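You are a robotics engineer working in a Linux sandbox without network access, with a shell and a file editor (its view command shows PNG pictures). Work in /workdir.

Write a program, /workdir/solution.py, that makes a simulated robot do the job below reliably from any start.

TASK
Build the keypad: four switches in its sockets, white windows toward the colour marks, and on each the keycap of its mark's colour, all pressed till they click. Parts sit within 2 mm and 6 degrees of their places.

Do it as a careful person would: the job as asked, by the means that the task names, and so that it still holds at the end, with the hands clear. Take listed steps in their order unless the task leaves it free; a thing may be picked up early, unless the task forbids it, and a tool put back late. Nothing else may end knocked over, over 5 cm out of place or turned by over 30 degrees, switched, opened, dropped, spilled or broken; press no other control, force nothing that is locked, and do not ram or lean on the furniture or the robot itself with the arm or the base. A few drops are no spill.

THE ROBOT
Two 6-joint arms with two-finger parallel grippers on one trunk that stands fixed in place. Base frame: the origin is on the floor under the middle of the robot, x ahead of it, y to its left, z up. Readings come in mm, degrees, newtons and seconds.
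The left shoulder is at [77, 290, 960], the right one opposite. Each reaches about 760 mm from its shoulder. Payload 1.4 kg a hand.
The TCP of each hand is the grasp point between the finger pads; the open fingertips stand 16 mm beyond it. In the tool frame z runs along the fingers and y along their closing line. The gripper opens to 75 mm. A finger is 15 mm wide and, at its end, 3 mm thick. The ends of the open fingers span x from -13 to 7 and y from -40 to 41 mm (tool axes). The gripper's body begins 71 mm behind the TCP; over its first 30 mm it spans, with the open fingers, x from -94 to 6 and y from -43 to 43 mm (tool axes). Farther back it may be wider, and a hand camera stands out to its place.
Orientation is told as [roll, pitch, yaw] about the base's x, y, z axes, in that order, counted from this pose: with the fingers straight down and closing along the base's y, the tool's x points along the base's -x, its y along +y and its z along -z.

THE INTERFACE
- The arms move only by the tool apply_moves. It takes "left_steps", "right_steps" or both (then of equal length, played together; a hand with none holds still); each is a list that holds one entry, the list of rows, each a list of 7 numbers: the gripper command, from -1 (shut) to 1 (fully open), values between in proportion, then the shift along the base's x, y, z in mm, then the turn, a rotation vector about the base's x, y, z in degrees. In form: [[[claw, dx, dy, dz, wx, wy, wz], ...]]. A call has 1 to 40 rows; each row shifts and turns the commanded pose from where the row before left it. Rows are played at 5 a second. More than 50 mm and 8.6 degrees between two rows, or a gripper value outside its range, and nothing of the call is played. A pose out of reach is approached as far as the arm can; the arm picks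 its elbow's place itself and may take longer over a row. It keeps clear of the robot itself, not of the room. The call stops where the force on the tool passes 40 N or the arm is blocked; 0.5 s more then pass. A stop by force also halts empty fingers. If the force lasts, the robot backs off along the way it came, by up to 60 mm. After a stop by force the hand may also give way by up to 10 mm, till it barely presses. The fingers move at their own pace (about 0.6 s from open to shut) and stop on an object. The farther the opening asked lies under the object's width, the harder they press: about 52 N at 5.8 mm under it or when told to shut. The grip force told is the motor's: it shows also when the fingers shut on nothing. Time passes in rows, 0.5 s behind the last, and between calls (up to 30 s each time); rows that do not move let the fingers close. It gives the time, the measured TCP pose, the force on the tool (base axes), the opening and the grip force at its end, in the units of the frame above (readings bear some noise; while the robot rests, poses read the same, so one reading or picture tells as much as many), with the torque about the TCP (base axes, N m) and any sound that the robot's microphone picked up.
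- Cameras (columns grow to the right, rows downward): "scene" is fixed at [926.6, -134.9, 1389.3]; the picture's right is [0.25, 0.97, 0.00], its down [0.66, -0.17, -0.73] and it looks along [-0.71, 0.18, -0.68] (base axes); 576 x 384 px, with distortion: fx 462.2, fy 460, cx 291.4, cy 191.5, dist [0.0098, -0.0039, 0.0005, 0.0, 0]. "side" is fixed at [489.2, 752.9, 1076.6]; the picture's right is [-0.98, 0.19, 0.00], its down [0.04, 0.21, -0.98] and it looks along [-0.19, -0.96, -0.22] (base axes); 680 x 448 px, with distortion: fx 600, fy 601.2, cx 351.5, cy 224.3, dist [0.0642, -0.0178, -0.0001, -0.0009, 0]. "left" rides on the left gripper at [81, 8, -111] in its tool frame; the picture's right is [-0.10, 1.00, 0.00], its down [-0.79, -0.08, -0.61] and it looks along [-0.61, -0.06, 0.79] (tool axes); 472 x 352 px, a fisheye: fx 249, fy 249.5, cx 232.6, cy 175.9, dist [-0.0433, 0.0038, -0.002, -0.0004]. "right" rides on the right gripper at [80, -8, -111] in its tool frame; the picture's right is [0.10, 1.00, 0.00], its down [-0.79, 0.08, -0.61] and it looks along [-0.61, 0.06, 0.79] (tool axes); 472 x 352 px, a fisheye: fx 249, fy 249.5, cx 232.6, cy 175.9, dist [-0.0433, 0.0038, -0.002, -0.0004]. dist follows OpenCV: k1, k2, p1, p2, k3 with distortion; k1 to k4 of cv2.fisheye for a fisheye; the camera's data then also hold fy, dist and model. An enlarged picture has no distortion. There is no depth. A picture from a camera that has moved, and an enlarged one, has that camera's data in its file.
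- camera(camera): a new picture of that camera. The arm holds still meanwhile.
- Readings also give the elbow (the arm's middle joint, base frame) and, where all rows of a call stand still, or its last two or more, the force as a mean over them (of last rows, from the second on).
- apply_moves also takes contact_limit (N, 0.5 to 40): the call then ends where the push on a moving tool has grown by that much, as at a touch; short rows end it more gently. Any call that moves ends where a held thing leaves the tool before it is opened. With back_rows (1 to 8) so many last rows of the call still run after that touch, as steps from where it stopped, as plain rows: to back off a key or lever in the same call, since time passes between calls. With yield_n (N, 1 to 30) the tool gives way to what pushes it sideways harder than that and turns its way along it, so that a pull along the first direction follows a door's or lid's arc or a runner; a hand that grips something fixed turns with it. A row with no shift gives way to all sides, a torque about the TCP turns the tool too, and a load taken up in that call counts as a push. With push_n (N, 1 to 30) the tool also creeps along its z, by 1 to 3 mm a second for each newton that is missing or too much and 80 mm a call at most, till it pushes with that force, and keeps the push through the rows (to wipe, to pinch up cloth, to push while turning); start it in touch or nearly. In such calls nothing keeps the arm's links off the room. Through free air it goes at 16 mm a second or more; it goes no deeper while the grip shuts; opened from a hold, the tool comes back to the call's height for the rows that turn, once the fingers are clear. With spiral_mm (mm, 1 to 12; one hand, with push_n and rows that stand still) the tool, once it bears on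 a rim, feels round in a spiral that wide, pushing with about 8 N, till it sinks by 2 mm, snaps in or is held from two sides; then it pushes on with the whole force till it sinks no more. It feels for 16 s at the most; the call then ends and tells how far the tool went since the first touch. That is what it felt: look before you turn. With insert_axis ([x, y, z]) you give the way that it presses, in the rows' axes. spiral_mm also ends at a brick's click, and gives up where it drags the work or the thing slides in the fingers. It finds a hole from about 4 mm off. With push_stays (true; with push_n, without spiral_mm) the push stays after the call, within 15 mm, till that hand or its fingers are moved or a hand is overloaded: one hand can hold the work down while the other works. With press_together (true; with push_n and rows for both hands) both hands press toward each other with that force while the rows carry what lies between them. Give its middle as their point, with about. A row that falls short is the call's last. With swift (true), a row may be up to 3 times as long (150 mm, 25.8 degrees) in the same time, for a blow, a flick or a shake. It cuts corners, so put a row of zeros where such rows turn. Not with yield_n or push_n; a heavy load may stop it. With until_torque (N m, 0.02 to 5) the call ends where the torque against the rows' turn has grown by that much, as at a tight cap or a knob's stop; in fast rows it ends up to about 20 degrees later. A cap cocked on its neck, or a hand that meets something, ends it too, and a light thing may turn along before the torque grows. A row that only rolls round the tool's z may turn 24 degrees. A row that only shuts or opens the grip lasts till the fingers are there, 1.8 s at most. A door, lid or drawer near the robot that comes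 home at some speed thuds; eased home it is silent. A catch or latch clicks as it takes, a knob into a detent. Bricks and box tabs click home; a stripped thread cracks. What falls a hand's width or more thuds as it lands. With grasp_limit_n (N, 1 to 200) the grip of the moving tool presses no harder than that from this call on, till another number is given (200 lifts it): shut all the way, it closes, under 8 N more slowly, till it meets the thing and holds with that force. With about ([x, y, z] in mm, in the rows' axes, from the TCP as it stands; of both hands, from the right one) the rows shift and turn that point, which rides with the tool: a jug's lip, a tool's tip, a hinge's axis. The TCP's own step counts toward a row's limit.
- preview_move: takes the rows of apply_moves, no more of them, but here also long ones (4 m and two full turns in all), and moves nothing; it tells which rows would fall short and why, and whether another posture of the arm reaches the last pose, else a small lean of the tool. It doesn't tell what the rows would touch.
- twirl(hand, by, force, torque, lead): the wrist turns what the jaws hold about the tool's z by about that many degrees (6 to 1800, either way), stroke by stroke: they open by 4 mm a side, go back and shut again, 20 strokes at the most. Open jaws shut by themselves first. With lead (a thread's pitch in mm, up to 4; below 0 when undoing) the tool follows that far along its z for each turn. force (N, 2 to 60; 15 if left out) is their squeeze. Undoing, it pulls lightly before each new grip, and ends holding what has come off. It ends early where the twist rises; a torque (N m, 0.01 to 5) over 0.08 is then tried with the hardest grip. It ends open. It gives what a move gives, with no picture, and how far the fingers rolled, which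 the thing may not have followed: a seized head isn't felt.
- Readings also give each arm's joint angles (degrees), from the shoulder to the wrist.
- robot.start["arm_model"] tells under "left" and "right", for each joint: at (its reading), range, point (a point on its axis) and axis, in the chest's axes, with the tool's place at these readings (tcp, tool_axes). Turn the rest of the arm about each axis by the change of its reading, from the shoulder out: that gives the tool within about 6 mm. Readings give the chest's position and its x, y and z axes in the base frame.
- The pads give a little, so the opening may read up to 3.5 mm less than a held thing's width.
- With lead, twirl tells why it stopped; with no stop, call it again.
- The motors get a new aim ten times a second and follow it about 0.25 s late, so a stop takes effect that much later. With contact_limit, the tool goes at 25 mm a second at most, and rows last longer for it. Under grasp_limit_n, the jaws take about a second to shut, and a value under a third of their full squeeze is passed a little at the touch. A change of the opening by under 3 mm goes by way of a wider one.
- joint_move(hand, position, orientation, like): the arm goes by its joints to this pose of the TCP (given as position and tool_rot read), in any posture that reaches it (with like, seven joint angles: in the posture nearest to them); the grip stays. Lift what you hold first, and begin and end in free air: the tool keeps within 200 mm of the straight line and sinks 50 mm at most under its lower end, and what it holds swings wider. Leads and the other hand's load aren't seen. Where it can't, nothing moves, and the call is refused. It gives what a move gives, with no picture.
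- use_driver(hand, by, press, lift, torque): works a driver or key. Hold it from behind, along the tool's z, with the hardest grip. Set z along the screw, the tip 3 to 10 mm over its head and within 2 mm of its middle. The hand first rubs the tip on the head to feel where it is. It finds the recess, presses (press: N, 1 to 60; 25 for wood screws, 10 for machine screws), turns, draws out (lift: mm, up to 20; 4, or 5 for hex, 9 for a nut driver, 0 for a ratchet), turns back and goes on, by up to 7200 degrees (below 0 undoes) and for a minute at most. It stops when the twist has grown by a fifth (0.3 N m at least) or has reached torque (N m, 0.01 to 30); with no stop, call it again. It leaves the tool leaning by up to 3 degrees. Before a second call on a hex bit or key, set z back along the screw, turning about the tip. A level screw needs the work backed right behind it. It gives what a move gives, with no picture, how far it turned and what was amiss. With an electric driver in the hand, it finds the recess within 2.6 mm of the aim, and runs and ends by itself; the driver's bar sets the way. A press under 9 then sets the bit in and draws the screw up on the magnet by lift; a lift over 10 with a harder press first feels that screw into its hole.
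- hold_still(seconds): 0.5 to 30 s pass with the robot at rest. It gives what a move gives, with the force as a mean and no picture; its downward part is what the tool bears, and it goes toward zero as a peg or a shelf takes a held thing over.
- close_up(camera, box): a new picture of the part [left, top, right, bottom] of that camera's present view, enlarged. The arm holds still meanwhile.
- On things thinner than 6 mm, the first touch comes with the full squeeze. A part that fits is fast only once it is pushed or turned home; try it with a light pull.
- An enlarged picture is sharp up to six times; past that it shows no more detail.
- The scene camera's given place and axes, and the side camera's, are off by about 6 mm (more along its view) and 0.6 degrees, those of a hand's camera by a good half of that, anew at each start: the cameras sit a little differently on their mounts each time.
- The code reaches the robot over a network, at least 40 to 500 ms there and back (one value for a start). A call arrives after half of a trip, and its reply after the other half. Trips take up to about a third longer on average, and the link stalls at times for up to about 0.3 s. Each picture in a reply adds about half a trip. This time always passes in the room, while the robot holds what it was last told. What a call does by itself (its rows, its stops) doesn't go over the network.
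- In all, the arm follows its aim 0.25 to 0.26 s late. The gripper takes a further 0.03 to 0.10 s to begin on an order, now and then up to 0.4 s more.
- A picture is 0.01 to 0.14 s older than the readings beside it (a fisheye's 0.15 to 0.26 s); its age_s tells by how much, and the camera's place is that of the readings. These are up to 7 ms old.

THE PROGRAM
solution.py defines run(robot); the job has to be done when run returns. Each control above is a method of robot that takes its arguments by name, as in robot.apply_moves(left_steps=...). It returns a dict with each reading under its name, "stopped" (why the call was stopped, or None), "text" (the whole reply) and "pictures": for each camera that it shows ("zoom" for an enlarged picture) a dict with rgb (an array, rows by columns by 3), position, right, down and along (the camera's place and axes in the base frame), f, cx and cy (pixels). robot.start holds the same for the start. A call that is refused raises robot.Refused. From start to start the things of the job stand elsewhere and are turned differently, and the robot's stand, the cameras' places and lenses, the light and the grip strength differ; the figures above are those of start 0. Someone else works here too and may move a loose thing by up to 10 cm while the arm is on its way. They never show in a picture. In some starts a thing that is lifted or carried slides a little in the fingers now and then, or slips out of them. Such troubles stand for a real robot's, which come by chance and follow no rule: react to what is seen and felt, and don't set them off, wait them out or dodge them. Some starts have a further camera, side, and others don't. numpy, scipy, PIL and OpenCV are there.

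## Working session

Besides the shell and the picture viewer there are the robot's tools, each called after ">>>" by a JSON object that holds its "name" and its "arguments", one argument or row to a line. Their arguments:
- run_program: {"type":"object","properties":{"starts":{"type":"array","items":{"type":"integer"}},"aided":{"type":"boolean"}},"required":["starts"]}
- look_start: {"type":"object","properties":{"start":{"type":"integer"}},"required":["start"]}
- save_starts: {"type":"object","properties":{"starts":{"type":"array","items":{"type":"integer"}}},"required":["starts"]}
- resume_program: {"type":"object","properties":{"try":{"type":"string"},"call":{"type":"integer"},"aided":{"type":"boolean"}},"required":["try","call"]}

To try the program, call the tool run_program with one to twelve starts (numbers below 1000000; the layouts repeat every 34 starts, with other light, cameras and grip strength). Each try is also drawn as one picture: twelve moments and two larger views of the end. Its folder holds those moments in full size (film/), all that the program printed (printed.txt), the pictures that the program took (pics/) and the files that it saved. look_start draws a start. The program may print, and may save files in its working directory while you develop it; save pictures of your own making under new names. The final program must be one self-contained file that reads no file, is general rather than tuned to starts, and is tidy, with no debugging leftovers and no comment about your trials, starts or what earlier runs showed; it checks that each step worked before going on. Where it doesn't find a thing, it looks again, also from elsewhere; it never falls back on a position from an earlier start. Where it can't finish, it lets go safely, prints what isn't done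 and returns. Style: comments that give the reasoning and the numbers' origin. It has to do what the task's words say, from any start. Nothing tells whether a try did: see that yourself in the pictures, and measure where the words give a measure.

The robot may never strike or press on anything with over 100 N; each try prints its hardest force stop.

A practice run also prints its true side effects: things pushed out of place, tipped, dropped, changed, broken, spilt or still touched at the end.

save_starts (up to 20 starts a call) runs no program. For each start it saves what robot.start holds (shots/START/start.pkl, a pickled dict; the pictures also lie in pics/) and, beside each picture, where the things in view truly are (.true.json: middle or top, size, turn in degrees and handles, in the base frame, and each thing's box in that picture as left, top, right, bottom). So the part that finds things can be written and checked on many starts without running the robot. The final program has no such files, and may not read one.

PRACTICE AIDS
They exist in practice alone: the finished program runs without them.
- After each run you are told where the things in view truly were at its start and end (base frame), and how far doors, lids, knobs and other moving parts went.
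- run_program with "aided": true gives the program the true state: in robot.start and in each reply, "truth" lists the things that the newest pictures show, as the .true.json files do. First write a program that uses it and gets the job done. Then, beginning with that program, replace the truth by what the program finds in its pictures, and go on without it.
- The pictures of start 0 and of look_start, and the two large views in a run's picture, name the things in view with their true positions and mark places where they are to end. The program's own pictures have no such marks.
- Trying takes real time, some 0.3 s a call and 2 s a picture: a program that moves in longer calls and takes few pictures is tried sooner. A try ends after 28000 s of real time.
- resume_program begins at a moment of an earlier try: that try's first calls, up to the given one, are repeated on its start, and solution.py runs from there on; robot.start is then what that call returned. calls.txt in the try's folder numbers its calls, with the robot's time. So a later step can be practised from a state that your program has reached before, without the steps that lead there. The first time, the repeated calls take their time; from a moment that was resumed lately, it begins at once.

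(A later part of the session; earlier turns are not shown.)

View /workdir/v/m.png

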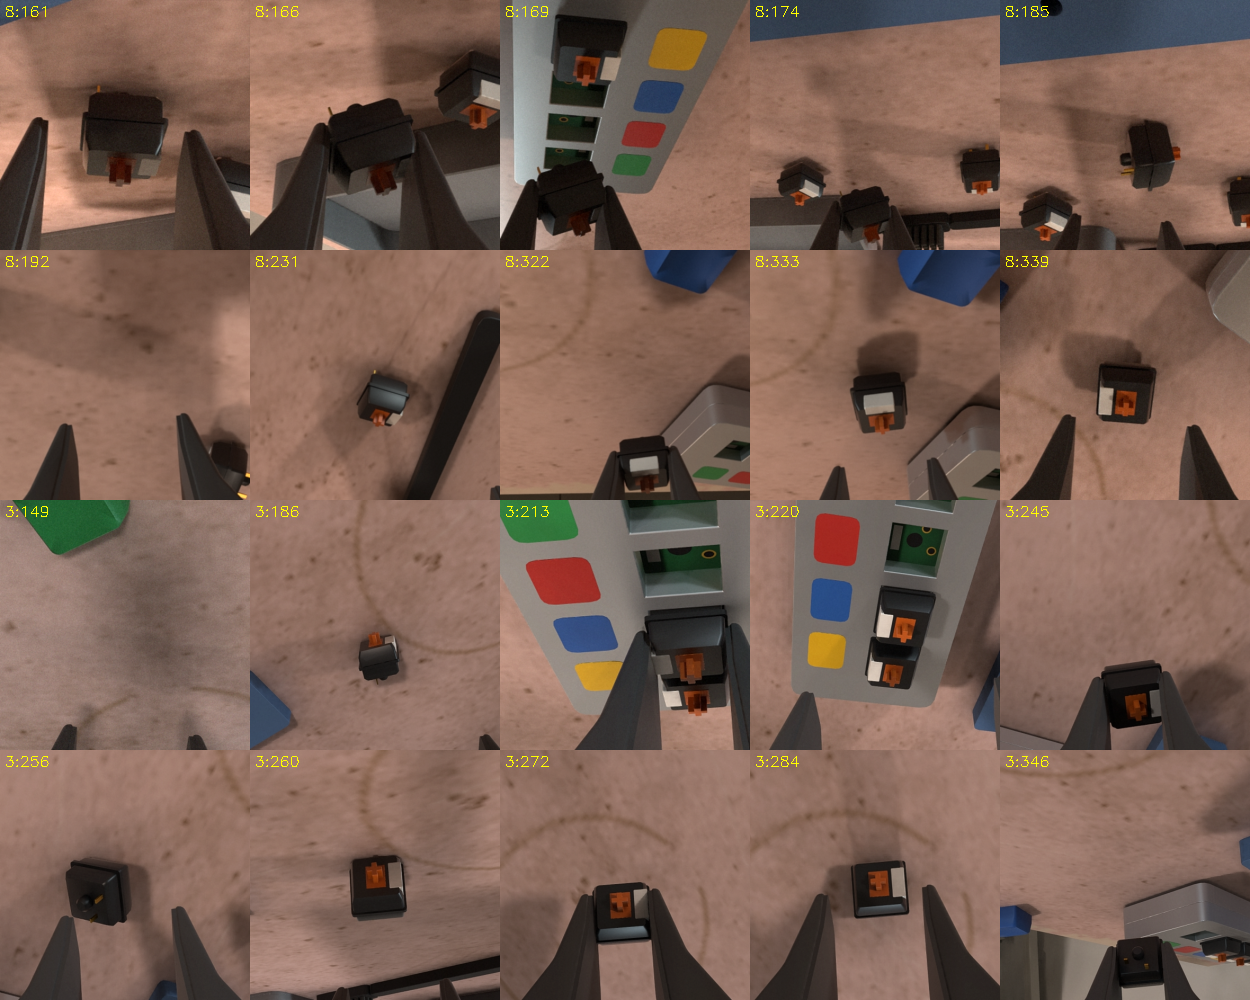

